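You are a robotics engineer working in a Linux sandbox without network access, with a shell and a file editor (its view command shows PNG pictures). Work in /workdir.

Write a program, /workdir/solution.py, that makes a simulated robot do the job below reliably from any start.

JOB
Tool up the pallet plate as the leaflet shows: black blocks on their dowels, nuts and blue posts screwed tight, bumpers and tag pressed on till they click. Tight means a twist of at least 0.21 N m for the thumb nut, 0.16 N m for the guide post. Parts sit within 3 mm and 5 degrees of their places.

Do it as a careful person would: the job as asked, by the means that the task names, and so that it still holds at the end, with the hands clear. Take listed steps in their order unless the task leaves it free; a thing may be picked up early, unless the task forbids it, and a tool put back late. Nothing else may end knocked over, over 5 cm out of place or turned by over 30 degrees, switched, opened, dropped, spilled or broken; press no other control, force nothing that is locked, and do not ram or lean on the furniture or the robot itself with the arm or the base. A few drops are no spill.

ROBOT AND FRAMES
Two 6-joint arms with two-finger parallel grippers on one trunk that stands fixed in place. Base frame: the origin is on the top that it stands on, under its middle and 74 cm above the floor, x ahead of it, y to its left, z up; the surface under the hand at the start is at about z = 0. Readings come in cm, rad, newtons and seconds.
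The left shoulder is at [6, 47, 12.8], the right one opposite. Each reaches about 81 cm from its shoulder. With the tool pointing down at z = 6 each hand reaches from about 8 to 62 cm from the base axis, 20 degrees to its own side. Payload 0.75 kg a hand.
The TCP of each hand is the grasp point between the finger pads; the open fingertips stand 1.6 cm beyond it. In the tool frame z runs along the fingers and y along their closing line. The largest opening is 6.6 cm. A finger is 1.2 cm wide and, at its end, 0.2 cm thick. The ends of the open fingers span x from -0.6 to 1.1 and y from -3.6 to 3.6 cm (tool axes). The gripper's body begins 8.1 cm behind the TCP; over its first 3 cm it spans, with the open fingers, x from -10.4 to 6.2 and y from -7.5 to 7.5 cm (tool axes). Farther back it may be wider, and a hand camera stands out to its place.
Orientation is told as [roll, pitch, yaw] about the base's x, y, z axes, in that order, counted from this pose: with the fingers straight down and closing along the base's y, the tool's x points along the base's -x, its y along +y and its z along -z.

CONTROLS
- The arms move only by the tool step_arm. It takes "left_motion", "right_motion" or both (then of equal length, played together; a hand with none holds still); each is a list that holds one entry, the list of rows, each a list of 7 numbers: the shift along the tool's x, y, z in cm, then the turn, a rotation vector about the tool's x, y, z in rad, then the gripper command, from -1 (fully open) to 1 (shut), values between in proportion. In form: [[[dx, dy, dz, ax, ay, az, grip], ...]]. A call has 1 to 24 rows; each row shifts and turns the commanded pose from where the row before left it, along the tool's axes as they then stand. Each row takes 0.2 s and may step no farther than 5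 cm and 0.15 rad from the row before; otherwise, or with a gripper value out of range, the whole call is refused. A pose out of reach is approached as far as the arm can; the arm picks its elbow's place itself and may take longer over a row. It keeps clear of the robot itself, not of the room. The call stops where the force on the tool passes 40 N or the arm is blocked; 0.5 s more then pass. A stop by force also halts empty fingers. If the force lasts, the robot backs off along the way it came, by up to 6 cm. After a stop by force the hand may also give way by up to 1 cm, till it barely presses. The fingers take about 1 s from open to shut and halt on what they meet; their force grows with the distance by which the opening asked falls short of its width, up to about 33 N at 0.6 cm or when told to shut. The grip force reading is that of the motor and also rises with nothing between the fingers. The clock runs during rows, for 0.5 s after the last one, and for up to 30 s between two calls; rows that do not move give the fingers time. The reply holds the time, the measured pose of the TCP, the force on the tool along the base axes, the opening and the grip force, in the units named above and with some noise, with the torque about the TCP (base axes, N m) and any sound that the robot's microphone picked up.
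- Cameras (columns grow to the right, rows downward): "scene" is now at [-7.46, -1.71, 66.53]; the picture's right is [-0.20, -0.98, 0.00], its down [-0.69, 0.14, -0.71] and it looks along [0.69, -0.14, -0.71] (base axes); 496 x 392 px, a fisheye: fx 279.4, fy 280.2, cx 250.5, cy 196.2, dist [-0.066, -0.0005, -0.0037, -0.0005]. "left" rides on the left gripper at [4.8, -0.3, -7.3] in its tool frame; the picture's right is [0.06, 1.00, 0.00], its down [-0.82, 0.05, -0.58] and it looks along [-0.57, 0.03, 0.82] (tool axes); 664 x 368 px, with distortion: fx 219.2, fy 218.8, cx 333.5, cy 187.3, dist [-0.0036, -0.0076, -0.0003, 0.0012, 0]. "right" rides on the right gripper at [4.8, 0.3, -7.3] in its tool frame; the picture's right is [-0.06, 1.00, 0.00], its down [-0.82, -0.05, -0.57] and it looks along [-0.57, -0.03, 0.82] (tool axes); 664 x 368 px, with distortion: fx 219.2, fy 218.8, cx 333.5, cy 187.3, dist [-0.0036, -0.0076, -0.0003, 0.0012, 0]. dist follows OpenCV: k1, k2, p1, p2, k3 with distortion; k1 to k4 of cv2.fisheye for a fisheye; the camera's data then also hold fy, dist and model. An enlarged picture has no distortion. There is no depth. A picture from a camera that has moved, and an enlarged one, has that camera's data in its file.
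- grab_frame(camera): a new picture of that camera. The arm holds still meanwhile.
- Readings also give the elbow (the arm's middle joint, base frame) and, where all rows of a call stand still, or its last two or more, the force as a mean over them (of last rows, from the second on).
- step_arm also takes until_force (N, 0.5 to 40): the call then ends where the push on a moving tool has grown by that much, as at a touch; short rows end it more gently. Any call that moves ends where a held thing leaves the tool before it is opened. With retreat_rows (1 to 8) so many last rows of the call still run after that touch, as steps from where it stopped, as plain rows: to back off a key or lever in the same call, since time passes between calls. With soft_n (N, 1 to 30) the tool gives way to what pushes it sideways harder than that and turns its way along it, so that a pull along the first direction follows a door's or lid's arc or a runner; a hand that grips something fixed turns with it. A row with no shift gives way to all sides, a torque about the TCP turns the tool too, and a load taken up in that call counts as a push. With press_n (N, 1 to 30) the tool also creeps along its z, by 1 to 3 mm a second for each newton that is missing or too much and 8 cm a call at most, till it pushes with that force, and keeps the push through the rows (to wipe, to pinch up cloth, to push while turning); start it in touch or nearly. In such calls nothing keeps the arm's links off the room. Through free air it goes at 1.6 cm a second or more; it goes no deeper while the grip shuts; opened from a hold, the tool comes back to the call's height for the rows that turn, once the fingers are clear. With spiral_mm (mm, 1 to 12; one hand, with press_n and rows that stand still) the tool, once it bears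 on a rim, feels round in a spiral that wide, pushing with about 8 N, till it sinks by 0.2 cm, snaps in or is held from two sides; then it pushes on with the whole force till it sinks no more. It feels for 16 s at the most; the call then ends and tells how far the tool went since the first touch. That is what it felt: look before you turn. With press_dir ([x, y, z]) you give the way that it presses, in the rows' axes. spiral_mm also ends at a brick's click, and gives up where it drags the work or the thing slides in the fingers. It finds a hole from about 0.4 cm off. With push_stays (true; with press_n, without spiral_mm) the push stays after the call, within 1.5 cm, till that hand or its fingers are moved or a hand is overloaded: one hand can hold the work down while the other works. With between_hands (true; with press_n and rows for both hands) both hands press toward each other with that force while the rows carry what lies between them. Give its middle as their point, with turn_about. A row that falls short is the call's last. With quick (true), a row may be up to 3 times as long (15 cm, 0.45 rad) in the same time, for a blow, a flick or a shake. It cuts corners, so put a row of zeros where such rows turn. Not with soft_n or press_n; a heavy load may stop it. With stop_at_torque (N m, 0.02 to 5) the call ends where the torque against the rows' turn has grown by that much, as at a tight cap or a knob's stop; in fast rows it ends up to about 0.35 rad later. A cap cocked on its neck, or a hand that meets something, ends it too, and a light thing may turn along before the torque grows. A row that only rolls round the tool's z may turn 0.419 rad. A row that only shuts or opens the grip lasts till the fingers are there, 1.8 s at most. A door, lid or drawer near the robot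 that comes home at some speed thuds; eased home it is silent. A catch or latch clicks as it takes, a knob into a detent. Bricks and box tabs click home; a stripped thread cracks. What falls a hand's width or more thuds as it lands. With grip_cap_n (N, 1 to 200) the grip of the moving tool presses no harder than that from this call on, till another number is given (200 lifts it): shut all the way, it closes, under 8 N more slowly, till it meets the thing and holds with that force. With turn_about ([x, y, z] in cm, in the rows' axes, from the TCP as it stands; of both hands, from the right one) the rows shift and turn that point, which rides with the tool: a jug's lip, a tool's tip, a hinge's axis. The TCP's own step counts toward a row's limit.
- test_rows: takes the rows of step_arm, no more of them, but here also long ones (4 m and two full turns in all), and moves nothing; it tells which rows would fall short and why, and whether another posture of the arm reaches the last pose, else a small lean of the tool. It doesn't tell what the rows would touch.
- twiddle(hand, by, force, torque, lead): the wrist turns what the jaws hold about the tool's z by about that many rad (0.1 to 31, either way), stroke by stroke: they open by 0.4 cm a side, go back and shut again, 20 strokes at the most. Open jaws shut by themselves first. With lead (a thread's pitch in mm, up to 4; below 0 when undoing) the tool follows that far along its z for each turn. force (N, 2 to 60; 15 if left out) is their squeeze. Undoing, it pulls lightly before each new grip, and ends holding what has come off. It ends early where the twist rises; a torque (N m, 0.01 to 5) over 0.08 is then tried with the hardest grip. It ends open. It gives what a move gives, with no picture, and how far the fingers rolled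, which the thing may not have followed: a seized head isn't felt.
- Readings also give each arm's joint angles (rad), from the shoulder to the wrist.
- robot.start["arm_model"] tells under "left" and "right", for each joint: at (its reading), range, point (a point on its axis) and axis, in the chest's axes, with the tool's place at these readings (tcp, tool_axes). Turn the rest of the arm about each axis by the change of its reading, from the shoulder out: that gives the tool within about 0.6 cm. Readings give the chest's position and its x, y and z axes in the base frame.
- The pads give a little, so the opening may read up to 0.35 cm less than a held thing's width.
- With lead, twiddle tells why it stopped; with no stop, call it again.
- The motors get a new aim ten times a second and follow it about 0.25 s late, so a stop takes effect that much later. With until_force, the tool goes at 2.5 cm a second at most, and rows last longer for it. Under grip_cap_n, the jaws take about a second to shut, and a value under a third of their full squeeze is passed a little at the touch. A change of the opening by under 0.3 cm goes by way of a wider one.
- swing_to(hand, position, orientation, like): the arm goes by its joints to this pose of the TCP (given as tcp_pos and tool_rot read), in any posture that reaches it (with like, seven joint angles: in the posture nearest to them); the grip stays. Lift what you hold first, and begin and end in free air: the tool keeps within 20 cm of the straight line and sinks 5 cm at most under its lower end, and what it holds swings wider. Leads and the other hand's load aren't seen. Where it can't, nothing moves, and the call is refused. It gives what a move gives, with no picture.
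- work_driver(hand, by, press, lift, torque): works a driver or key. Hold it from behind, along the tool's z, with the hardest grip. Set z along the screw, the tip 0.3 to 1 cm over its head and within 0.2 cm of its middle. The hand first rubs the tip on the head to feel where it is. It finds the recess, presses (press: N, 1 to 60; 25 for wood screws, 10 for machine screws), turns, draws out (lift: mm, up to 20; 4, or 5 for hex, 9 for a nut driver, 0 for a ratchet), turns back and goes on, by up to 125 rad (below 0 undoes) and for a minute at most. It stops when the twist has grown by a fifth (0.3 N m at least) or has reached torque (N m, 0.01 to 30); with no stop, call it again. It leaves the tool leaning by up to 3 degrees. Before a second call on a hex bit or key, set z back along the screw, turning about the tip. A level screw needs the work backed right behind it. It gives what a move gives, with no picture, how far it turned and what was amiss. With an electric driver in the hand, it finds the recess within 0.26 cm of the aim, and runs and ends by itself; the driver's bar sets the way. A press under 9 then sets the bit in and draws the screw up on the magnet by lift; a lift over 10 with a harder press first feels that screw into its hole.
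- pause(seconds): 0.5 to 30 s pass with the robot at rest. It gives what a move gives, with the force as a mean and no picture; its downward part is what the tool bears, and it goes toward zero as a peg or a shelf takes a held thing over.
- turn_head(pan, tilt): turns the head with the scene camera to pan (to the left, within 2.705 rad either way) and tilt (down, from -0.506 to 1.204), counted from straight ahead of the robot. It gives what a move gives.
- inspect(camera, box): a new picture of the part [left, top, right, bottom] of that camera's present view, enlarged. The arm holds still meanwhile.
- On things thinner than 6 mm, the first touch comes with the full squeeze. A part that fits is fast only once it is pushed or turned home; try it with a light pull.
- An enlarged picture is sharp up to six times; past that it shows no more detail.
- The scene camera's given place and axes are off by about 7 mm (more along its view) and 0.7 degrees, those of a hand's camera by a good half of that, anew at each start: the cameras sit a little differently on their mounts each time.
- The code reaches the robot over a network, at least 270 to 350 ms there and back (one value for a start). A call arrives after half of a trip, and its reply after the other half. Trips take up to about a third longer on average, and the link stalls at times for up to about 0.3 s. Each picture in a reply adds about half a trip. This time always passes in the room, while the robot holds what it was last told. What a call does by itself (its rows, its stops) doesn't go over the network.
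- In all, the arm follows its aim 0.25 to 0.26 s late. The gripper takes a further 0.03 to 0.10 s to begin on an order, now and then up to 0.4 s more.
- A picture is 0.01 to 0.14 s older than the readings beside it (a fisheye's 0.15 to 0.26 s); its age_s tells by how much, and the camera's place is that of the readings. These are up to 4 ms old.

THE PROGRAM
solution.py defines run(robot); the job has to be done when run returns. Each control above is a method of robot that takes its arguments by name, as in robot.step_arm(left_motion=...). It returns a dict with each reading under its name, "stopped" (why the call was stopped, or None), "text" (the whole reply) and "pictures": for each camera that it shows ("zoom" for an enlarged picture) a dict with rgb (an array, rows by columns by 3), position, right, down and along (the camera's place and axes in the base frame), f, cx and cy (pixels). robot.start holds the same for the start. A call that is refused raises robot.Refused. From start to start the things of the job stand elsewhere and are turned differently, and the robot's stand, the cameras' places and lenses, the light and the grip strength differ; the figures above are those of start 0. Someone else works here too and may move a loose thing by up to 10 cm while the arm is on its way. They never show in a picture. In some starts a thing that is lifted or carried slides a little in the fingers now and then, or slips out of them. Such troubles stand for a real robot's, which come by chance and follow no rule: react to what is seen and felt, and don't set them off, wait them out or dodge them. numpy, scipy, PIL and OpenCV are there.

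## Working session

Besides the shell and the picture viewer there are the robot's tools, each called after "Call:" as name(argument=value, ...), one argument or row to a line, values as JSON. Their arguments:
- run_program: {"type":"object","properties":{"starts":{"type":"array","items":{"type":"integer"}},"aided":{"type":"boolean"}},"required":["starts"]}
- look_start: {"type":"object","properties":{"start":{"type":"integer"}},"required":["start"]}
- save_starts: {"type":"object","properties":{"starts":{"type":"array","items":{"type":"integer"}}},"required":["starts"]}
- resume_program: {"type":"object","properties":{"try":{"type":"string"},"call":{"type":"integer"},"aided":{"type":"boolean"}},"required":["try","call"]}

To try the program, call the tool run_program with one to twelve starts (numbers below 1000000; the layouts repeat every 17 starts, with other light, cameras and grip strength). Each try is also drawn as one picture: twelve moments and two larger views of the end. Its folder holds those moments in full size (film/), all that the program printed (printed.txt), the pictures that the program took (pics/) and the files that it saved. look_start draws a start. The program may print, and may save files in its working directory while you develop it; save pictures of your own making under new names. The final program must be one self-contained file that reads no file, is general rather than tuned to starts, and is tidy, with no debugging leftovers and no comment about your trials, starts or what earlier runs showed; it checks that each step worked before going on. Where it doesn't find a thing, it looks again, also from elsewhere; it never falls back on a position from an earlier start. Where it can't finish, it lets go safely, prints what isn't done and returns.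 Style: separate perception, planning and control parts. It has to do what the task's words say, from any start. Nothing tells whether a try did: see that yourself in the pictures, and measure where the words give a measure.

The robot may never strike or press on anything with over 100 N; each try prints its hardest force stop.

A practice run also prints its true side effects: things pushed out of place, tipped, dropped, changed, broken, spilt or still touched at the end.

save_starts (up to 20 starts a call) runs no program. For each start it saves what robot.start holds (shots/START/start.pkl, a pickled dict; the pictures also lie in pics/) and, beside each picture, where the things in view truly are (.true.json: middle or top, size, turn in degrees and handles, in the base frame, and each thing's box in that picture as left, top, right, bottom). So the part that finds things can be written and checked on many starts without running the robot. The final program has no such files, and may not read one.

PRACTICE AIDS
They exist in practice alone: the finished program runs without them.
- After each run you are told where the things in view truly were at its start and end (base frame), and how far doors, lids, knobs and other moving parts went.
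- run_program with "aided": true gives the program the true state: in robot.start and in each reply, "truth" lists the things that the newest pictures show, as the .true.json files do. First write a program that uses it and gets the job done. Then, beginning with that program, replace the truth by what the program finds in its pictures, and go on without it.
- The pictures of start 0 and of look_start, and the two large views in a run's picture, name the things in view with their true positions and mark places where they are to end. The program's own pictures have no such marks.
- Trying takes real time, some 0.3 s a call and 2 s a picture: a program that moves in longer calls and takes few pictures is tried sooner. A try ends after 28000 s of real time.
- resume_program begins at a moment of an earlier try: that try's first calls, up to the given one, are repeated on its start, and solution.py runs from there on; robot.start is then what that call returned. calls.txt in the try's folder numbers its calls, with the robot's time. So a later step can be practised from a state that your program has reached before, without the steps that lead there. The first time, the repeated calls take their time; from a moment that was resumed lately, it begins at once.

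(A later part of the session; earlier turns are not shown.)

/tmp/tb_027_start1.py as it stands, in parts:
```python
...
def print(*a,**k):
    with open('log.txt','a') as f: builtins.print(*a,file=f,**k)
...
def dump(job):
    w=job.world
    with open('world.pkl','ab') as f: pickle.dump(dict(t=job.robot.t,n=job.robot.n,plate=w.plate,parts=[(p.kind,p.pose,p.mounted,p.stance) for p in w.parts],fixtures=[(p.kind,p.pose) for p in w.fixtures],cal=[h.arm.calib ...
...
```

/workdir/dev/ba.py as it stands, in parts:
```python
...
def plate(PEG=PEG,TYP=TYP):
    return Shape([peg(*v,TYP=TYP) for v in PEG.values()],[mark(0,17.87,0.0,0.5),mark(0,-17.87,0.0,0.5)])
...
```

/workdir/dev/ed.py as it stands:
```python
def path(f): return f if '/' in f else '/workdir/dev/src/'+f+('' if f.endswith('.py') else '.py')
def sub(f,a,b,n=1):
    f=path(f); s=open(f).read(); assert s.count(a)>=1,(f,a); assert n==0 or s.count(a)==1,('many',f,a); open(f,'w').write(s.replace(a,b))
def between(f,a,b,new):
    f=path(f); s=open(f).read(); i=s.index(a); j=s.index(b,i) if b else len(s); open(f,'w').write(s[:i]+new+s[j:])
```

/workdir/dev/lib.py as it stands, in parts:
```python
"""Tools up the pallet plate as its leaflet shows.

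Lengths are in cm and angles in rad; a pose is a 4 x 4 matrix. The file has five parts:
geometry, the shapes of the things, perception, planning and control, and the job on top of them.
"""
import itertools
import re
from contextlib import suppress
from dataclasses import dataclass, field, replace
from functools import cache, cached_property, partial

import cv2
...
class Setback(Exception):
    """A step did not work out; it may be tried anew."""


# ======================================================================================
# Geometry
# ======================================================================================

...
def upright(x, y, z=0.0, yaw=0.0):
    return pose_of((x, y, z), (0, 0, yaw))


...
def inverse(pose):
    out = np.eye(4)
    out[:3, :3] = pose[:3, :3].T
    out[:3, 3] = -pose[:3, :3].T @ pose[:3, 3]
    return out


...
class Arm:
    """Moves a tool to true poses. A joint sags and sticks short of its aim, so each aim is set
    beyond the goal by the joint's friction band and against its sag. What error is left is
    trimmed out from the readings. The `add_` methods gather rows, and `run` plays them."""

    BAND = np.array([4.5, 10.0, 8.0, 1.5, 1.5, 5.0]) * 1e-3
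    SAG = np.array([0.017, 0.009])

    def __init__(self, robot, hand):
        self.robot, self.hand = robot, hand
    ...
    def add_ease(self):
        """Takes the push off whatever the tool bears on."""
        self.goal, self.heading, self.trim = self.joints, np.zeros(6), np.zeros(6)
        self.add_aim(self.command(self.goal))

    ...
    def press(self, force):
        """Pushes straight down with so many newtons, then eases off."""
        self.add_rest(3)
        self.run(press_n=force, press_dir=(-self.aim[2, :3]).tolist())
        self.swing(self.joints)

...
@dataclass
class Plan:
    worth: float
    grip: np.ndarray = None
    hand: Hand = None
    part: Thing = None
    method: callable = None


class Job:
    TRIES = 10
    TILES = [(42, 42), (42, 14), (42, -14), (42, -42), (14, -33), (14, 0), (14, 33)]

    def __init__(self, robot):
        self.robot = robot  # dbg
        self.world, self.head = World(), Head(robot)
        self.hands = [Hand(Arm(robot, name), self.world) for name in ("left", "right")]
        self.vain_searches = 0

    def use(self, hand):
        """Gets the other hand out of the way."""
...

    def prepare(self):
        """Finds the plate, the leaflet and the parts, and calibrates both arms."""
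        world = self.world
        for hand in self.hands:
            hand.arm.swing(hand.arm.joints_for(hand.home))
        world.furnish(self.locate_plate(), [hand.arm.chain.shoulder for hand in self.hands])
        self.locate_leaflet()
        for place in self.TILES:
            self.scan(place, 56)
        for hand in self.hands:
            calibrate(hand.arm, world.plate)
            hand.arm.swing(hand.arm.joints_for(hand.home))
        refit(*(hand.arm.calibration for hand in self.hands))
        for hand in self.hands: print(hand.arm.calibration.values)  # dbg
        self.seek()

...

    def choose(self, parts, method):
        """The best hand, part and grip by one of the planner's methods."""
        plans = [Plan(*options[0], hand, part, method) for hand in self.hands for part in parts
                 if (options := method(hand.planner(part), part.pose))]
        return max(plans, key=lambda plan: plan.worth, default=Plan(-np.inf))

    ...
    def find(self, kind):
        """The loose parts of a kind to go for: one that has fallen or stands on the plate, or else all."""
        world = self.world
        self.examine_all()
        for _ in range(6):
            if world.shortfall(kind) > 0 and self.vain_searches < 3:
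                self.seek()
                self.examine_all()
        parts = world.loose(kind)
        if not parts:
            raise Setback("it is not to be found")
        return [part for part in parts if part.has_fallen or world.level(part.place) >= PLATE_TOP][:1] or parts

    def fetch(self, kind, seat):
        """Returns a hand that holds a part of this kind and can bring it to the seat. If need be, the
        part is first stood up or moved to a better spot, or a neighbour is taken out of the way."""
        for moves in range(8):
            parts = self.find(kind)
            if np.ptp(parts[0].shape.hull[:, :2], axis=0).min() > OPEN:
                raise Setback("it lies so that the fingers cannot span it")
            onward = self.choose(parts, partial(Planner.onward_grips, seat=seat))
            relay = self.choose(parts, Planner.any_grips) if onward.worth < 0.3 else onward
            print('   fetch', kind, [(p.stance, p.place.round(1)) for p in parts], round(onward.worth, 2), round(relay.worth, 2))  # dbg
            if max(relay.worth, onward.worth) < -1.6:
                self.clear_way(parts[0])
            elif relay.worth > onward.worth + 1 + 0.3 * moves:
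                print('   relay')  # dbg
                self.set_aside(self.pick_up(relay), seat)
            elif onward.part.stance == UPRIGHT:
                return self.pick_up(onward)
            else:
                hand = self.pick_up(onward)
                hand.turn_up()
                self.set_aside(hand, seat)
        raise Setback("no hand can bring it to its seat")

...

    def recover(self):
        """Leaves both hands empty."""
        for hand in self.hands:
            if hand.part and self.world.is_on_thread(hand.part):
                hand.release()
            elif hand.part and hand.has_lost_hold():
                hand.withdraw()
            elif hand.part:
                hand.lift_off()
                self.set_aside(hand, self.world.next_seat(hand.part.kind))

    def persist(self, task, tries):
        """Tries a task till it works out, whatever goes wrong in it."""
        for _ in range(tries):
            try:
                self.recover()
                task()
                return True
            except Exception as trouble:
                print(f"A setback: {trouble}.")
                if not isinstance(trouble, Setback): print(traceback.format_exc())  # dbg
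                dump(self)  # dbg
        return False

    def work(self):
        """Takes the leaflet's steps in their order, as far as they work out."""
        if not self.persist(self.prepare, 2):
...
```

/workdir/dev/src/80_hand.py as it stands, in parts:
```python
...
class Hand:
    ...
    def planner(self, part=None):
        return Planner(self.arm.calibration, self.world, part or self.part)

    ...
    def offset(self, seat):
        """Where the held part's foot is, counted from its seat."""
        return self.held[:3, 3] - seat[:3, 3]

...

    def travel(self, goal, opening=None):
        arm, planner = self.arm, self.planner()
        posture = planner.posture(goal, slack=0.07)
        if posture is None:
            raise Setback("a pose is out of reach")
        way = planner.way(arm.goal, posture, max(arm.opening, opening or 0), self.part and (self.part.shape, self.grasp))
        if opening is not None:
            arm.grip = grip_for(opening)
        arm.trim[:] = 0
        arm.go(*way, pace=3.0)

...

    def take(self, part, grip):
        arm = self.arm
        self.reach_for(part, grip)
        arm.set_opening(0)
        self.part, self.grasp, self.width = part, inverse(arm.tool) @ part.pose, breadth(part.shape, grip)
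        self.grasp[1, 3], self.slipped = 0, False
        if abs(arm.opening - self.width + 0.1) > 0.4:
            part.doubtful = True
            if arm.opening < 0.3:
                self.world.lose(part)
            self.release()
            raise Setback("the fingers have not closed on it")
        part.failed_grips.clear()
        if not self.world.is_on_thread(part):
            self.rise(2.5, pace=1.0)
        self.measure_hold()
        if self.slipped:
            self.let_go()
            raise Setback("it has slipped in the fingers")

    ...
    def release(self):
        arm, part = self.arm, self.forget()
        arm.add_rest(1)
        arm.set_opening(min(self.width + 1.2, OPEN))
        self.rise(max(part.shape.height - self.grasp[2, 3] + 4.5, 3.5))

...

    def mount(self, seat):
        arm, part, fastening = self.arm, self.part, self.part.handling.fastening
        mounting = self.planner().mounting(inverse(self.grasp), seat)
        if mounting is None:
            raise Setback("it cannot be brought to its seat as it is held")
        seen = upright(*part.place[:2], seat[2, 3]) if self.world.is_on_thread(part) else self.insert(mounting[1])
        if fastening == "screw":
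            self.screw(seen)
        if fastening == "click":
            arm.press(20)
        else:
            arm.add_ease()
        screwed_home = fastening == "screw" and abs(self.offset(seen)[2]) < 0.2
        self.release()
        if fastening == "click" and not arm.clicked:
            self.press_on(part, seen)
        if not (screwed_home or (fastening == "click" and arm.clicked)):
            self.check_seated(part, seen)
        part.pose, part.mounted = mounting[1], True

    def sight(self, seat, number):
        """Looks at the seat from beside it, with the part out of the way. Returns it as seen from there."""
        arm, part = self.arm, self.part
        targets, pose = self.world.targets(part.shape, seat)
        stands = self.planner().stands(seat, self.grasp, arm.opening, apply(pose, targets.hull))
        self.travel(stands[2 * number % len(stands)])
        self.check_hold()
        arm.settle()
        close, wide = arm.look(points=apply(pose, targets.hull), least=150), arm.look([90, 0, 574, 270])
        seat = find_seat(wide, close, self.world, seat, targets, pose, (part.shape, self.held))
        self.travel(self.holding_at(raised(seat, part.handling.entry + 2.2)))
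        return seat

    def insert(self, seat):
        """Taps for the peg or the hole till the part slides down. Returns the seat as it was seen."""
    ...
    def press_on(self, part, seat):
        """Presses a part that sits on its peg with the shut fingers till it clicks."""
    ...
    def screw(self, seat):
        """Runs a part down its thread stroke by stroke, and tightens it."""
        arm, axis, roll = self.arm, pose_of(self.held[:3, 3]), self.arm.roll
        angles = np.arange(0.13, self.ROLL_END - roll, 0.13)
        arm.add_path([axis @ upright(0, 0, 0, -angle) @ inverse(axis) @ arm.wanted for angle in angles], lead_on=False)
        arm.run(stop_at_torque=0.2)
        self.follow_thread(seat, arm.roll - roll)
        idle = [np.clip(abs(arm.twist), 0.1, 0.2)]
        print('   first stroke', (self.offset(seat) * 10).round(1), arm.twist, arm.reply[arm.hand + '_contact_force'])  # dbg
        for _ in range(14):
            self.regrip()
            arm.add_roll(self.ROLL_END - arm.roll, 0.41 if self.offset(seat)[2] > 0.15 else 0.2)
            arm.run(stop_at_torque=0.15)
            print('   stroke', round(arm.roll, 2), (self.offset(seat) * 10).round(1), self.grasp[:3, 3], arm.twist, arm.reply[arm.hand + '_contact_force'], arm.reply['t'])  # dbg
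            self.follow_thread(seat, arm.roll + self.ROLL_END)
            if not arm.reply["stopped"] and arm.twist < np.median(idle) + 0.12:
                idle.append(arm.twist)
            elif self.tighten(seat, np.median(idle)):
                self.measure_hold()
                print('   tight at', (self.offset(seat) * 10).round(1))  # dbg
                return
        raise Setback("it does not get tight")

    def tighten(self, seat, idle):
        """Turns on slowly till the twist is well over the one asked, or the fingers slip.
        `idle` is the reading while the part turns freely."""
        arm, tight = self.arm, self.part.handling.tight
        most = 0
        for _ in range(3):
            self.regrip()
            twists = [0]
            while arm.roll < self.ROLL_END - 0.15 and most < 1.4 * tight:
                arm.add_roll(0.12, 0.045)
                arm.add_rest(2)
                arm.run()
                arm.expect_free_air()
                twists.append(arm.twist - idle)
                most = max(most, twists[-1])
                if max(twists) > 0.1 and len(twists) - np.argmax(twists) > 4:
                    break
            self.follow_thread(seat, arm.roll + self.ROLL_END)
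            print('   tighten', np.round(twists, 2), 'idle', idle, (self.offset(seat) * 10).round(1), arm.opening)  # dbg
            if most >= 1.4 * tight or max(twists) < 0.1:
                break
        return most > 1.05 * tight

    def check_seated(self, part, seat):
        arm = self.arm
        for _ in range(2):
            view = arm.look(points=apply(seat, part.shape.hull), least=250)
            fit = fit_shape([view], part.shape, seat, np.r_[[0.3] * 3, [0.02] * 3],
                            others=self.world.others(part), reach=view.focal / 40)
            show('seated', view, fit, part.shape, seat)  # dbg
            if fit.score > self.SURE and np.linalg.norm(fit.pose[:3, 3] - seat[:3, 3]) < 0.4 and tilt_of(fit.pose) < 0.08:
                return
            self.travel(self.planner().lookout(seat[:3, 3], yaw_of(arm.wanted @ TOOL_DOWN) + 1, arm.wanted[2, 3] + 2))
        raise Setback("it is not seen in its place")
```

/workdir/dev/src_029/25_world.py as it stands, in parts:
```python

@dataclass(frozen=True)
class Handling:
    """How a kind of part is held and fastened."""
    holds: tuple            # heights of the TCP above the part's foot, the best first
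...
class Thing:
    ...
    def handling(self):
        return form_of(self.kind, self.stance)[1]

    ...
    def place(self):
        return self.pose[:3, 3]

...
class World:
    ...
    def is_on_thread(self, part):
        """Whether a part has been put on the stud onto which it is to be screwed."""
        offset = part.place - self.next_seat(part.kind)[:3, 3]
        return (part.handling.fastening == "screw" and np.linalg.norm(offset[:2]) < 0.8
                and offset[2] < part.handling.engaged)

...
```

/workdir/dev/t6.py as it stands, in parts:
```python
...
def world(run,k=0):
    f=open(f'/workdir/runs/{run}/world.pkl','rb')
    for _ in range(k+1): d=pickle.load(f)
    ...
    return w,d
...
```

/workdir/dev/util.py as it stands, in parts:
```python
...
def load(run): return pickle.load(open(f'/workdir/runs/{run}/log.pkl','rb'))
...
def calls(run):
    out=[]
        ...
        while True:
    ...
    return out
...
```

```bash
cd /workdir; cat dev/src/10_geometry.py; cat dev/build.py
```

```text
# ======================================================================================
# Geometry
# ======================================================================================

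UP = np.array([0.0, 0.0, 1.0])
TOOL_DOWN = np.diag([-1.0, 1.0, -1.0, 1.0])
HALF_TURN = np.diag([-1.0, -1.0, 1.0, 1.0])
COMPASS = np.array([(np.cos(angle), np.sin(angle)) for angle in np.linspace(0, 2 * np.pi, 181) + 0.01])


def pose_of(position=(0, 0, 0), turn=(0, 0, 0)):
    """The pose with this origin and rotation vector."""
    pose = np.eye(4)
    pose[:3, :3] = cv2.Rodrigues(np.asarray(turn, float))[0]
    pose[:3, 3] = position
    return pose


def upright(x, y, z=0.0, yaw=0.0):
    return pose_of((x, y, z), (0, 0, yaw))


def tool_at(x, y, z, yaw):
    """The pose of a tool that points straight down."""
    return upright(x, y, z, yaw) @ TOOL_DOWN


def inverse(pose):
    out = np.eye(4)
    out[:3, :3] = pose[:3, :3].T
    out[:3, 3] = -pose[:3, :3].T @ pose[:3, 3]
    return out


def apply(pose, points):
    return np.asarray(points, float) @ pose[:3, :3].T + pose[:3, 3]


def twist_of(pose):
    """Origin and rotation vector of a pose, as six numbers."""
    axis = np.array([pose[2, 1] - pose[1, 2], pose[0, 2] - pose[2, 0], pose[1, 0] - pose[0, 1]]) / 2
    sine = np.sqrt(axis @ axis) + 1e-15
    angle = np.arctan2(sine, (np.trace(pose) - 2) / 2)
    turn = axis * angle / sine if angle < 3 else Rotation.from_matrix(pose[:3, :3]).as_rotvec()
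    return np.concatenate([pose[:3, 3], turn])


def from_twist(twist):
    return pose_of(twist[:3], twist[3:])


def shifted(pose, shift):
    """The pose moved along the axes of the frame that it is given in."""
    return pose_of(shift) @ pose


def raised(pose, height):
    return shifted(pose, (0, 0, height))


def yaw_of(pose):
    return np.arctan2(pose[1, 0], pose[0, 0])


def tilt_of(pose):
    return np.arccos(np.clip(pose[2, 2], -1, 1))


def levelled(pose):
    """The pose without its tilt, if that is slight."""
    return upright(*pose[:3, 3], yaw_of(pose)) if tilt_of(pose) < 0.04 else pose


def wrap(angle, period=2 * np.pi):
    return (angle + period / 2) % period - period / 2


def turns(period, count=24):
    """The turns about its axis that leave a part as good as it was."""
    return np.arange(0, 2 * np.pi - 1e-6, period or 2 * np.pi / count)


def cross(first, second):
    return first[..., [1, 2, 0]] * second[..., [2, 0, 1]] - first[..., [2, 0, 1]] * second[..., [1, 2, 0]]


def unit(vectors):
    return vectors / np.maximum(np.linalg.norm(vectors, axis=-1, keepdims=True), 1e-9)


def ranked(options):
    """Pairs of worth and choice, the best first."""
    return sorted(options, key=lambda option: -option[0])


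def best_of(options):
    return max(options, key=lambda option: option[0], default=None)


class Solid:
    """A convex body: a rectangle (half sides `core`) widened by the radius that `profile` gives
    for each height. With no core it is a body of revolution. Its contour always shows as an edge;
    `creases` numbers the profile's points whose rings show inside the contour too."""

    def __init__(self, profile, core=(0.0, 0.0), at=(0.0, 0.0), creases=()):
        self.profile = np.array(profile, float)
        self.core = np.array(core, float)
        self.at = np.array(at, float)
        self.creases = creases
        radius, height = self.profile.T
        slopes = unit(np.c_[np.diff(height), -np.diff(radius)])
        self.faces = np.vstack([[0, -1], slopes, [0, 1]])
        self.middle = np.r_[self.at, (height[0] + height[-1]) / 2]
        self.reach = np.hypot(np.hypot(*self.core) + radius.max(), (height[-1] - height[0]) / 2)
        angles = np.arange(16) * np.pi / 8
        ways = np.c_[np.cos(angles), np.sin(angles)]
        planes = [[0, 0, -1, -height[0]], [0, 0, 1, height[-1]]]
        for (r, z), (out, up) in zip(self.profile, slopes):
            offset = out * (np.abs(ways) @ self.core + ways @ self.at + r) + up * z
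            planes += np.c_[out * ways, np.full(16, up), offset].tolist()
        self.planes = np.array(planes)

    def ring(self, radius, spacing):
        """Points around the body at one radius, with their outward directions."""
        count = int(np.clip(np.pi * radius / 2 / spacing, 2, 12))
        points, ways = [], []
        for quarter in range(4):
            angles = (quarter + (np.arange(count) + 0.5) / count) * np.pi / 2
            way = np.c_[np.cos(angles), np.sin(angles)]
            points.append(np.sign(way) * self.core + radius * way)
            ways.append(way)
            out = np.round([np.cos(quarter * np.pi / 2), np.sin(quarter * np.pi / 2)])
            side = np.array([-out[1], out[0]])
            half = np.abs(side) @ self.core
            steps = min(int(2 * half / spacing), 40)
            along = ((np.arange(steps) + 0.5) / max(steps, 1) * 2 - 1) * half
            points.append(out * (self.core + radius) + along[:, None] * side)
            ways.append(np.tile(out, (steps, 1)))
        return np.vstack(points) + self.at, np.vstack(ways)

    @cache
    def rings(self, spacing):
        """The points of all rings, their directions, the normals below and above them, and which are creases."""
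        columns = []
        for index, (radius, height) in enumerate(self.profile):
            flat, ways = self.ring(radius, spacing)
            ones = np.ones(len(flat))
            normals = [np.c_[out * ways, up * ones] for out, up in self.faces[index:index + 2]]
            columns.append((np.c_[flat, height * ones], np.c_[-ways[:, 1], ways[:, 0], 0 * ones],
                            *normals, ones * (index in self.creases) > 0))
        return [np.concatenate(column) for column in zip(*columns)]

    def outline(self, eye, spacing):
        """Points on the edges that an eye sees, with the edges' directions."""
        spacing = 1.15 ** round(np.log(spacing) / np.log(1.15))
        ring, tangent, below, above, crease = self.rings(spacing)
        below, above = (np.sum((eye - ring) * normal, axis=1) > 0 for normal in (below, above))
        seen = np.where(crease, below | above, below ^ above)
        points, tangents = [ring[seen]], [tangent[seen]]
        corners = np.sign(COMPASS) * self.core + self.at
        for low, high, (out, up) in zip(self.profile, self.profile[1:], self.faces[1:]):
            if steps := min(int(np.hypot(*(high - low)) / spacing), 30):
                facing = out * (np.sum((eye[:2] - corners) * COMPASS, axis=1) - low[0]) + up * (eye[2] - low[1])
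                for k in np.flatnonzero(facing[1:] * facing[:-1] < 0):
                    start, end = (np.append(corners[k] + r * COMPASS[k], z) for r, z in (low, high))
                    points.append(start + ((np.arange(steps) + 0.5) / steps)[:, None] * (end - start))
                    tangents.append(np.tile(unit(end - start), (steps, 1)))
        return np.concatenate(points), np.concatenate(tangents)

    def hides(self, eye, points, margin):
        """Which points lie behind the body, grown by the margin."""
        hidden = np.zeros(len(points), bool)
        rays = points - eye
        share = np.clip(rays @ (self.middle - eye) / np.sum(rays * rays, axis=1), 0, 1)
        near = np.linalg.norm(eye + share[:, None] * rays - self.middle, axis=1) < self.reach + margin + 0.1
        if near.any():
            room = self.planes[:, 3] + margin - self.planes[:, :3] @ eye
            rate = rays[near] @ self.planes[:, :3].T
            limit = room / np.where(np.abs(rate) < 1e-9, 1e-9, rate)
            enter = np.where(rate < 0, limit, 0).max(axis=1)
            leave = np.where(rate >= 0, limit, 1).min(axis=1)
            hidden[near] = enter < np.minimum(leave, 1)
        return hidden

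    def distance(self, points):
        """About how far points lie outside the body."""
        flat = np.maximum(np.abs(points[:, :2] - self.at) - self.core, 0)
        side = np.linalg.norm(flat, axis=1) - self.profile[:, 0].max()
        end = np.abs(points[:, 2] - self.middle[2]) - (self.profile[-1, 1] - self.middle[2])
        return np.hypot(np.maximum(side, 0), np.maximum(end, 0)) + np.minimum(np.maximum(side, end), 0)

    def rim(self, index, spacing):
        """Points around the body at one point of its profile."""
        radius, height = self.profile[index]
        return np.insert(self.ring(radius, spacing)[0], 2, height, axis=1)

    def corners(self):
        return np.vstack([self.rim(index, max(radius / 3, self.core.max() / 2))
                          for index, (radius, _) in enumerate(self.profile)])


class Shape:
    """Convex solids, and flat marks such as the rims of holes: on top of them, or underneath."""

    inner = np.eye(4)

    def __init__(self, solids, marks=(), underneath=()):
        self.solids, self.marks, self.underneath = list(solids), list(marks), list(underneath)
        self.enclose(np.vstack([solid.corners() for solid in self.solids or self.marks]))

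    def enclose(self, hull):
        self.hull = hull
        self.height = hull[:, 2].max()
        self.radius = np.linalg.norm(hull[:, :2], axis=1).max()
        self.middle = (hull.min(axis=0) + hull.max(axis=0)) / 2

    @cached_property
    def cloud(self):
        """Points all over the surface; of those close together, the highest. The upper rim of a
        large body gets more of them."""
        spacing = max(0.7, self.radius / 10, self.height / 14)
        axes = [np.linspace(low, high, int((high - low) / spacing) + 2)
                for low, high in zip(self.hull.min(axis=0), self.hull.max(axis=0))]
        grid = np.stack(np.meshgrid(*axes), axis=-1).reshape(-1, 3)
        depth = self.distance(grid)
        points = np.vstack([self.hull[np.argsort(-self.hull[:, 2])], grid[(depth < 0.05) & (depth > -spacing / 2)]])
        points = points[np.unique(np.round(points / spacing / 0.7), axis=0, return_index=True)[1]]
        return np.vstack([points, self.solids[0].rim(-1, 0.5)]) if spacing > 1 else points

    def outline(self, eye, focal, pixels):
        """Visible edge points about so many pixels apart, their directions, and their owners."""
        points, tangents, owners = [], [], []
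        for index, piece in enumerate(self.solids + self.marks + self.underneath):
            if piece in self.solids or (piece in self.marks) == (eye[2] > piece.middle[2]):
                piece_points, piece_tangents = piece.outline(eye, pixels * np.linalg.norm(eye - piece.middle) / focal)
                points.append(piece_points)
                tangents.append(piece_tangents)
                owners.append(np.full(len(piece_points), index))
        points, tangents, owners = np.vstack(points), np.vstack(tangents), np.concatenate(owners)
        seen = np.ones(len(points), bool)
        for index, solid in enumerate(self.solids):
            seen[owners != index] &= ~solid.hides(eye, points[owners != index], -0.02)
        return points[seen], tangents[seen], owners[seen]

    def hides(self, eye, points, margin):
        return np.any([solid.hides(eye, points, margin) for solid in self.solids], axis=0)

    def distance(self, points):
        return np.min([solid.distance(points) for solid in self.solids], axis=0)


class Tipped(Shape):
    """A shape that is spun about its axis and then tipped over toward +x, each by quarter turns.
    The origin lies under its middle; `inner` is the pose that the upright shape has."""

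    def __init__(self, shape, spins, tips):
        self.shape = shape
        turn = pose_of(turn=(0, tips * np.pi / 2, 0)) @ upright(0, 0, 0, spins * np.pi / 2)
        self.inner = shifted(turn, -np.r_[apply(turn, shape.middle)[:2], apply(turn, shape.hull)[:, 2].min()])
        self.enclose(apply(self.inner, shape.hull))

    def inside(self, points):
        return apply(inverse(self.inner), points)

    def outline(self, eye, focal, pixels):
        points, tangents, owners = self.shape.outline(self.inside(eye), focal, pixels)
        return apply(self.inner, points), tangents @ self.inner[:3, :3].T, owners

    def hides(self, eye, points, margin):
        return self.shape.hides(self.inside(eye), self.inside(points), margin)

    def distance(self, points):
        return self.shape.distance(self.inside(points))


class Group:
    """Shapes that stand fixed to one another, each with its pose."""

    def __init__(self, members):
        self.members = members

    def outline(self, eye, focal, pixels):
        points, tangents, owners = [], [], []
        for index, (shape, pose) in enumerate(self.members):
            own_points, own_tangents, _ = shape.outline(apply(inverse(pose), eye), focal, pixels)
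            own_points = apply(pose, own_points)
            seen = ~hidden(eye, own_points, self.members[:index] + self.members[index + 1:])
            points.append(own_points[seen])
            tangents.append(own_tangents[seen] @ pose[:3, :3].T)
            owners.append(np.full(seen.sum(), index))
        return np.vstack(points), np.vstack(tangents), np.concatenate(owners)


def hidden(eye, points, shapes, margin=0.03):
    """Which points lie behind any of these shapes, each given with its pose."""
    covered = np.zeros(len(points), bool)
    for shape, pose in shapes:
        back = inverse(pose)
        covered |= shape.hides(apply(back, eye), apply(back, points), margin)
    return covered


def overlaps(shape, pose, shapes):
    """Whether a shape's middle lies inside one of these shapes, each given with its pose."""
    return any(other.distance(apply(inverse(place) @ pose, [shape.middle]))[0] < 0 for other, place in shapes)


def mark(x, y, z, radius, core=(0, 0)):
    """A flat outline on a level face."""
    return Solid([(radius, z - 1e-3), (radius, z)], core, (x, y))
import glob,sys
text=''.join(open(f).read() for f in sorted(glob.glob('/workdir/dev/src/*.py')))
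if 'final' in sys.argv[2:]: text=''.join(l for l in text.splitlines(True) if not l.rstrip().endswith('# dbg'))
open(sys.argv[1] if len(sys.argv)>1 else '/workdir/dev/lib.py','w').write(text)
```

```bash
cd /workdir; cat > /tmp/e.py <<'E'
import sys; sys.path.insert(0,'dev')
from ed import *
between('00_head','"""Tools up','import itertools','''"""Tools up the pallet plate as its leaflet shows.

The head camera finds the plate and the parts, and each arm is calibrated against the plate. Then,
in the leaflet's order, a hand fetches each part, measures how it holds it, taps it onto its peg,
and presses it home or screws it tight. A part that has moved, slipped or fallen is sought and
taken anew.

Lengths are in cm and angles in rad; a pose is a 4 x 4 matrix. The file goes from geometry and the
things of the job through perception, planning and control to the job itself.
"""
''')
sub('00_head','''    """A step did not work out; it may be tried anew."""
''','''    """A step did not work out; it may be tried anew."""


class DeadEnd(Setback):
    """A step cannot be done, however often it is tried."""
''')
s=open('dev/src/25_world.py').read()
assert s.startswith('\n\n@dataclass(frozen=True)')
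open('dev/src/25_world.py','w').write('''

# ======================================================================================
# The world: how the parts are handled, the leaflet's steps, and where everything is
# ======================================================================================
'''+s[1:])
sub('90_job','raise Setback("it is not to be found")','raise DeadEnd(f"the {kind} is not to be found")')
sub('90_job','raise Setback("it lies so that the fingers cannot span it")','raise DeadEnd(f"the {kind} lies so that the fingers cannot span it")')
sub('90_job','''                dump(self)  # dbg
        return False
''','''                dump(self)  # dbg
                if isinstance(trouble, DeadEnd):
                    break
        return False
''')
sub('90_job','''class Plan:
    worth''','''class Plan:
    """A grip of a hand on a part, and the planner's method that has found it."""
    worth''')
sub('90_job','''class Job:
    TRIES''','''class Job:
    """Shares the steps out between the two hands, and mends what goes wrong."""

    TRIES''')
sub('90_job','''    def prepare(self):''','''    # Finding things

    def prepare(self):''')
sub('90_job','''    def choose(self, parts, method):''','''    # Bringing a part to hand

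    def choose(self, parts, method):''')
sub('90_job','''    def recover(self):''','''    # Getting through the steps

    def recover(self):''')
sub('70_arm','''    """Moves a tool to true poses.''','''    """Moves a tool to true poses.''')
between('80_hand','    def mount(self, seat):','    def sight(self','''    def mount(self, seat):
        """Fits and fastens the held part. It counts as mounted once it is heard, felt or seen to sit."""
        arm, part, fastening = self.arm, self.part, self.part.handling.fastening
        mounting = self.planner().mounting(inverse(self.grasp), seat)
        if mounting is None:
            raise Setback("it cannot be brought to its seat as it is held")
        seen = upright(*part.place[:2], seat[2, 3]) if self.world.is_on_thread(part) else self.insert(mounting[1])
        if fastening == "screw":
            print(f"The {part.kind} is tightened to {self.screw(seen):.2f} N m.")
        if fastening == "click":
            arm.press(20)
        else:
            arm.add_ease()
        screwed_home = fastening == "screw" and abs(self.offset(seen)[2]) < 0.2
        self.release()
        if fastening == "click" and not arm.clicked:
            self.press_on(part, seen)
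        clicked_home = fastening == "click" and arm.clicked
        if not (screwed_home or clicked_home):
            self.check_seated(part, seen)
        part.pose, part.mounted = mounting[1], True
        print(f"The {part.kind} {'has clicked home' if clicked_home else 'is in its place'}.")

''')
sub('80_hand','"""Runs a part down its thread stroke by stroke, and tightens it."""','"""Runs a part down its thread stroke by stroke, and tightens it. Returns the twist that it has taken."""')
sub('80_hand','''            elif self.tighten(seat, np.median(idle)):
''','''            elif (twist := self.tighten(seat, np.median(idle))) > 1.05 * self.part.handling.tight:
''')
sub('80_hand','''  # dbg
                return
        raise Setback("it does not get tight")''','''  # dbg
                return twist
        raise Setback("it does not get tight")''')
sub('80_hand','''        `idle` is the reading while the part turns freely."""''','''        Returns the most twist beyond `idle`, the reading while the part turns freely."""''')
sub('80_hand','        return most > 1.05 * tight\n','        return most\n')
sub('80_hand','''    def check_seated(self, part, seat):
''','''    def check_seated(self, part, seat):
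        """Looks whether a part stands level on its seat, if need be from a second side."""
''')
sub('80_hand','''    def take(self, part, grip):
''','''    def take(self, part, grip):
        """Grips a part, lifts it a little unless it is on its thread, and checks the hold."""
''')
sub('80_hand','''    def travel(self, goal, opening=None):
''','''    def travel(self, goal, opening=None):
        """Goes to a pose by a way that keeps the hand and its load clear of everything."""
''')
E
python3 /tmp/e.py; python3 dev/build.py /tmp/final.py final; cat > dev/unused.py <<'E'
import ast,sys,collections,builtins
src=open(sys.argv[1]).read(); t=ast.parse(src)
loads=collections.Counter()
for n in ast.walk(t):
    if isinstance(n,ast.Name) and isinstance(n.ctx,ast.Load): loads[n.id]+=1
    if isinstance(n,ast.Attribute) and isinstance(n.ctx,ast.Load): loads[n.attr]+=1
defined=set(dir(builtins))
for n in ast.walk(t):
    if isinstance(n,(ast.FunctionDef,ast.ClassDef)):
        defined.add(n.name)
        if not loads[n.name] and not n.name.startswith('__'): print('unused def',n.name)
    if isinstance(n,ast.Name) and isinstance(n.ctx,ast.Store):
        defined.add(n.id)
        if not loads[n.id] and n.id!='_': print('unused name',n.id,n.lineno)
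    if isinstance(n,ast.Attribute) and isinstance(n.ctx,ast.Store) and not loads[n.attr]: print('unused attr',n.attr,n.lineno)
    if isinstance(n,ast.arg): defined.add(n.arg)
    if isinstance(n,ast.ExceptHandler) and n.name: defined.add(n.name)
    if isinstance(n,(ast.Import,ast.ImportFrom)):
        for a in n.names:
            defined.add(a.asname or a.name)
            if not loads[a.asname or a.name]: print('unused import',a.name)
for n in ast.walk(t):
    if isinstance(n,ast.Name) and n.id not in defined: print('UNDEFINED',n.id,n.lineno)
    if isinstance(n,ast.FunctionDef):
        l={m.id for m in ast.walk(n) if isinstance(m,ast.Name) and isinstance(m.ctx,ast.Load)}
        s={m.id for m in ast.walk(n) if isinstance(m,ast.Name) and isinstance(m.ctx,ast.Store)}|{a.arg for a in n.args.args}
        for x in s-l-{'_','self'}: print('unused local',n.name,x)
L=src.split('\n'); print(len(L),'lines; longest',max(map(len,L)),'; over 120:',sum(len(l)>120 for l in L))
for i,l in enumerate(L):
    if 'print(' in l or 'open(' in l: print(i+1,l.strip()[:120])
E
python3 dev/unused.py /tmp/final.py; head -5 runs/030_start3/calls.txt; python3 - <<'E'
import re,glob
n=0
for f in sorted(glob.glob('/workdir/runs/0[23][013679]_*/log.txt')):
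    if '020_' in f: continue
    for part in open(f).read().split('\n== ')[1:]:
        if part.startswith(('tag','bumper')):
            n+=1
            if ' seated ' in part: print(f.split('/')[3],part[:8],re.findall(r'seated.*',part))
print(n)
E
```

```text
unused local outline pixels
unused local outline focal
unused local outline eye
2691 lines; longest 127 ; over 120: 13
2290 print(f"The {part.kind} is tightened to {self.screw(seen):.2f} N m.")
2303 print(f"The {part.kind} {'has clicked home' if clicked_home else 'is in its place'}.")
2661 print(f"A setback: {trouble}.")
2690 print("Not done: " + ", ".join(kind for kind, _ in undone) + "." if undone else "The plate is tooled up.")
1 1.9 s swing_to
2 4.5 s swing_to
3 6.1 s turn_head
4 6.5 s inspect
5 8.7 s turn_head
023_start38 bumper [ ['seated score 0.70 n 177 moved [-0.   0.4  0.2] [ 0.6  0.2 -0. ]']
023_start45 bumper [ ['seated score 0.79 n 177 moved [-0.2  0.9 -0.9] [ 0.4 -0.   0. ]']
027_start12 tag [22. ['seated score 0.82 n 149 moved [ 0.1 -0.1  0.2] [ 0.   0.5 -0. ]']
264
```

```bash
cd /workdir; python3 - <<'E'
import re
for r in ('023_start38','023_start45','027_start12'):
    for part in open(f'runs/{r}/log.txt').read().split('\n== ')[1:]:
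        if part.startswith(('tag','bumper')) and ' seated ' in part:
            L=[l[:190] for l in part.split('\n') if not re.search('track|grasp|plate|target|measure',l)]
            print('-----',r); print('\n'.join(L[-16:]))
E
```

```text
----- 023_start38
bumper [ 38.274 -12.913   1.2  ] t 378.0
   [228 test_rows t=None]  every row is in reach
   plan right bumper [ 20.1 -32.    0. ] 1.04 1.13 [-0.08  0.29  2.05  0.    0.    1.83] barred 0
      sink [-0.3 -1.5  6.4] [0.5 0.2 4. ] [-0.5  0.7  2.1] [-0.2 -0.4 -0.7] F 3.1 t 403.2
  #45 held bumper score 0.59 n 105 moved [ 0.1 -0.4 -0. ] [0.6 0.3 0. ]
  #46 held bumper score 0.60 n 102 moved [-0.   0.  -0.1] [-0.1 -0.1  0. ]
      sink [-0.4  0.5 12.3] [-0.1  0.3  8.8] [-0.2  0.3  5.5] [0.  0.2 3.7] [0.1 0.1 2.8] F 12.0 t 430.1
  #49 held bumper score 0.57 n 101 moved [-0.   0.   0.1] [0.1 0.2 0. ]
   tap 0 aim [0. 0.] 0.0 touch [0.  0.2] at [ 0.1  0.1 -0.1]
      sink [-0.1  0.2 13. ] [-0.9 -0.3  9.3] [-0.1  0.4  8. ] [0.4 0.8 4.8] [0.1 0.3 2.7] F 9.3 t 446.7
      sink [-0.7 -0.4 11.4] [0.8 1.  9.7] [-0.1 -0.3  6.8] [0.3 0.1 4.1] [ 0.2 -0.1  2.8] F 7.8 t 459.1
  #50 seated score 0.70 n 177 moved [-0.   0.4  0.2] [ 0.6  0.2 -0. ]
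----- 023_start45
bumper [37.553 23.004  1.2  ] t 153.9
   [97 test_rows t=None]  every row is in reach
   plan left bumper [ 15.2 -11.4   0. ] 1.21 1.32 [-0.03  0.03  2.08 -0.18 -0.43 -0.77] barred 0
      sink [-0.8  0.9  7.1] [-0.4  0.8  5.2] [ 1.6 -0.5  3.1] [ 0.9 -0.2 -0.2] F 3.0 t 195.4
  #21 held bumper score 0.56 n 114 moved [ 0.4 -0.6 -0.3] [-0.4 -0.3 -0. ]
  #22 held bumper score 0.54 n 113 moved [-0.2 -0.6 -0.1] [ 0.9  0.2 -0. ]
      sink [-1.   1.  19.6] [ 0.2  1.1 16.8] [ 2.3 -1.8 14.8] [ 1.7 -1.8 12.7] [ 2.  -1.9 12.5] F 13.0 t 218.3
  #25 held bumper score 0.56 n 113 moved [-0.   0.1  0.3] [ 2.7 -0.5  0. ]
  #26 held bumper score 0.60 n 114 moved [ 0.   0.1 -0. ] [ 0.1 -0.   0. ]
   tap 0 aim [0. 0.] 0.0 touch [ 1.7 -1.8] at [ 3.8 -2.1  9.8]
      sink [ 0.1  0.6 10.7] [0.2 0.9 7.5] [-0.2  1.1  4.7] [0.3 1.2 2. ] [0.  1.3 1.2] F 9.6 t 236.3
  #27 held bumper score 0.59 n 114 moved [0. 0. 0.] [ 0.1 -0.2  0. ]
   tap 1 aim [0. 0.] 0.0 touch [0.3 1.2] at [ 0.   1.3 -1.8]
      sink [-0.7 -0.8  6.6] [-1.  -0.6  2.5] [-1.3 -0.4  1.2] [-1.3 -0.4  1.1] [-1.3 -0.4  1.1] F 10.4 t 254.9
      sink [ 0.  -1.4  7.8] [-0.5 -1.   4.5] [-0.  -1.2  1. ] [-0.  -1.2  0.9] [ 0.1 -1.3  0.9] F 12.2 t 269.4
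  #28 seated score 0.79 n 177 moved [-0.2  0.9 -0.9] [ 0.4 -0.   0. ]
----- 027_start12
tag [22.301 -4.693  1.2  ] t 82.0
   fetch tag [((0, 0), array([ 3.4, 10.8,  0. ]))] 1.09 1.09
   [58 test_rows t=None]  every row is in reach
   plan left tag [ 3.6 10.9  0.3] 1.09 1.22 [0.15 0.26 1.87 0.   0.   1.05] barred 0
      sink [-0.1  1.5  6.2] [0.  1.9 2. ] [-0.5 -1.2  0.9] [ 0.5 -0.7 -0.9] F 3.5 t 104.9
  #11 held tag score 0.64 n 106 moved [-0.2 -0.   0.1] [-0.1  0.   0. ]
  #12 held tag score 0.66 n 108 moved [0.  0.  0.1] [0.  0.1 0. ]
      sink [-1.1 -1.3 12.2] [-0.   0.3 10.1] [-0.1  0.4  8.8] [-0.1 -0.4  7.2] [-0.1 -0.7  4. ] F 5.3 t 139.3
  #15 held tag score 0.69 n 106 moved [-0.  0. -0.] [0.  0.2 0. ]
   tap 0 aim [0. 0.] 0.0 touch [-0.1 -0.7] at [-0.2 -0.7  1. ]
      sink [ 0.9  0.3 14.2] [-1.8  0.3  9.5] [-0.4  0.   6.5] [-0.2 -0.3  4. ] [-0.1  0.1  3.5] F 7.6 t 156.2
      sink [ 0.7 -0.3 12.6] [-1.   1.3  8.8] [-0.9  0.2  7.3] [-0.8  0.2  4.6] [-0.9  0.   3.4] F 8.2 t 169.2
  #16 seated score 0.82 n 149 moved [ 0.1 -0.1  0.2] [ 0.   0.5 -0. ]
```

```bash
cd /workdir; python3 - <<'E'
import pickle,re,collections
for r,a,b in (('023_start38',425,462),('023_start45',232,272),('027_start12',136,172)):
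    f=open(f'runs/{r}/calls.pkl','rb'); t=0; n=-1; print('----',r)
    while t<b:
        c=pickle.load(f); n+=1; t=c[2].get('t') or t
        if t>a:
            h=[k for k in c[1] if 'motion' in k]; hand=h[0].split('_')[0] if h else c[1].get('hand') or c[1].get('camera')
            ex=[l for l in c[2]['text'].split('\n') if not l.startswith(('t:','left_','right_','chest','head ','left joints','right joints','taken','stops so far')) and 'an f, cx' not in l]
            tr=c[2].get('truth') or []; tr=tr['things'] if isinstance(tr,dict) else tr
            tr=[(x['centre'],x['foot_top_z'],x['tilt']) for x in tr if ('bumper' in x['name'] or 'tag' in x['name']) and x['centre'][2]>1.5 and x['centre'][0]>20 and ('tag' in x['name'])==(r[2]=='7')]
            if ex or c[1].get('press_n') or c[0]=='inspect': print(n,c[0],t,c[1].get('press_n'),c[2].get(hand+'_contact_force'),[e[:110] for e in ex],tr[-2:])
E
grep -h -o "heard: [a-z ,]*" runs/030_*/log.txt runs/029_*/log.txt | sort | uniq -c
```

```text
---- 023_start38
257 inspect 430.1 None None [] [([37.9, -12.4, 2.2], [1.2, 3.2], 0), ([37.9, 22.4, 2.2], [1.2, 3.2], 0)]
258 step_arm 432.2 20 [-2.7, -2.2, 22.9] [] [([37.9, -12.4, 2.2], [1.2, 3.2], 0), ([37.9, 22.4, 2.2], [1.2, 3.2], 0)]
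270 step_arm 448.1 22 [-2.7, -1.7, 23.5] [] [([37.9, -12.4, 2.2], [1.2, 3.2], 0), ([37.9, 22.4, 2.2], [1.2, 3.2], 0)]
280 step_arm 460.5 30 [-3.5, -2.8, 28.2] [] [([37.9, -12.4, 2.2], [1.2, 3.2], 0), ([37.9, 22.4, 2.2], [1.2, 3.2], 0)]
---- 023_start45
138 inspect 236.3 None None [] [([37.9, 22.4, 2.2], [1.2, 3.2], 1)]
139 step_arm 238.3 20 [-3.3, -1.5, 23.8] [] [([37.9, 22.4, 2.2], [1.2, 3.2], 1)]
153 step_arm 256.3 22 [-6.3, 2.3, 26.6] [] [([37.9, 22.4, 2.2], [1.2, 3.2], 0)]
165 step_arm 270.9 30 [-6.9, 5.4, 35.1] [] [([37.9, 22.4, 2.2], [1.2, 3.2], 1)]
---- 027_start12
86 inspect 139.3 None None [] [([21.6, -4.7, 1.8], [1.2, 2.4], 0)]
87 step_arm 141.6 20 [0.8, 1.2, 18.7] [] [([21.6, -4.7, 1.8], [1.2, 2.4], 0)]
99 step_arm 157.7 22 [-0.2, 2.3, 21.1] [] [([21.6, -4.7, 1.8], [1.2, 2.4], 0)]
109 step_arm 170.7 30 [-0.5, 3.7, 24.1] [] [([21.6, -4.7, 1.8], [1.2, 2.4], 0)]
      1 heard: pop
     86 heard: snap
```

```bash
cd /workdir && ls && ls runs | tail -15 && python3 dev/build.py solution.py final && python3 dev/unused.py solution.py && wc solution.py
```

```text
__pycache__
dev
pics
runs
shots
solution.py
start0
view
029_start28
029_start29
029_start38
029_start4
029_start5
029_start9
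030_start10
030_start13
030_start14
030_start15
030_start2
030_start29
030_start3
030_start6
030_start7
unused local outline eye
unused local outline focal
unused local outline pixels
2691 lines; longest 127 ; over 120: 13
2290 print(f"The {part.kind} is tightened to {self.screw(seen):.2f} N m.")
2303 print(f"The {part.kind} {'has clicked home' if clicked_home else 'is in its place'}.")
2661 print(f"A setback: {trouble}.")
2690 print("Not done: " + ", ".join(kind for kind, _ in undone) + "." if undone else "The plate is tooled up.")
  2690  15334 130803 solution.py
```

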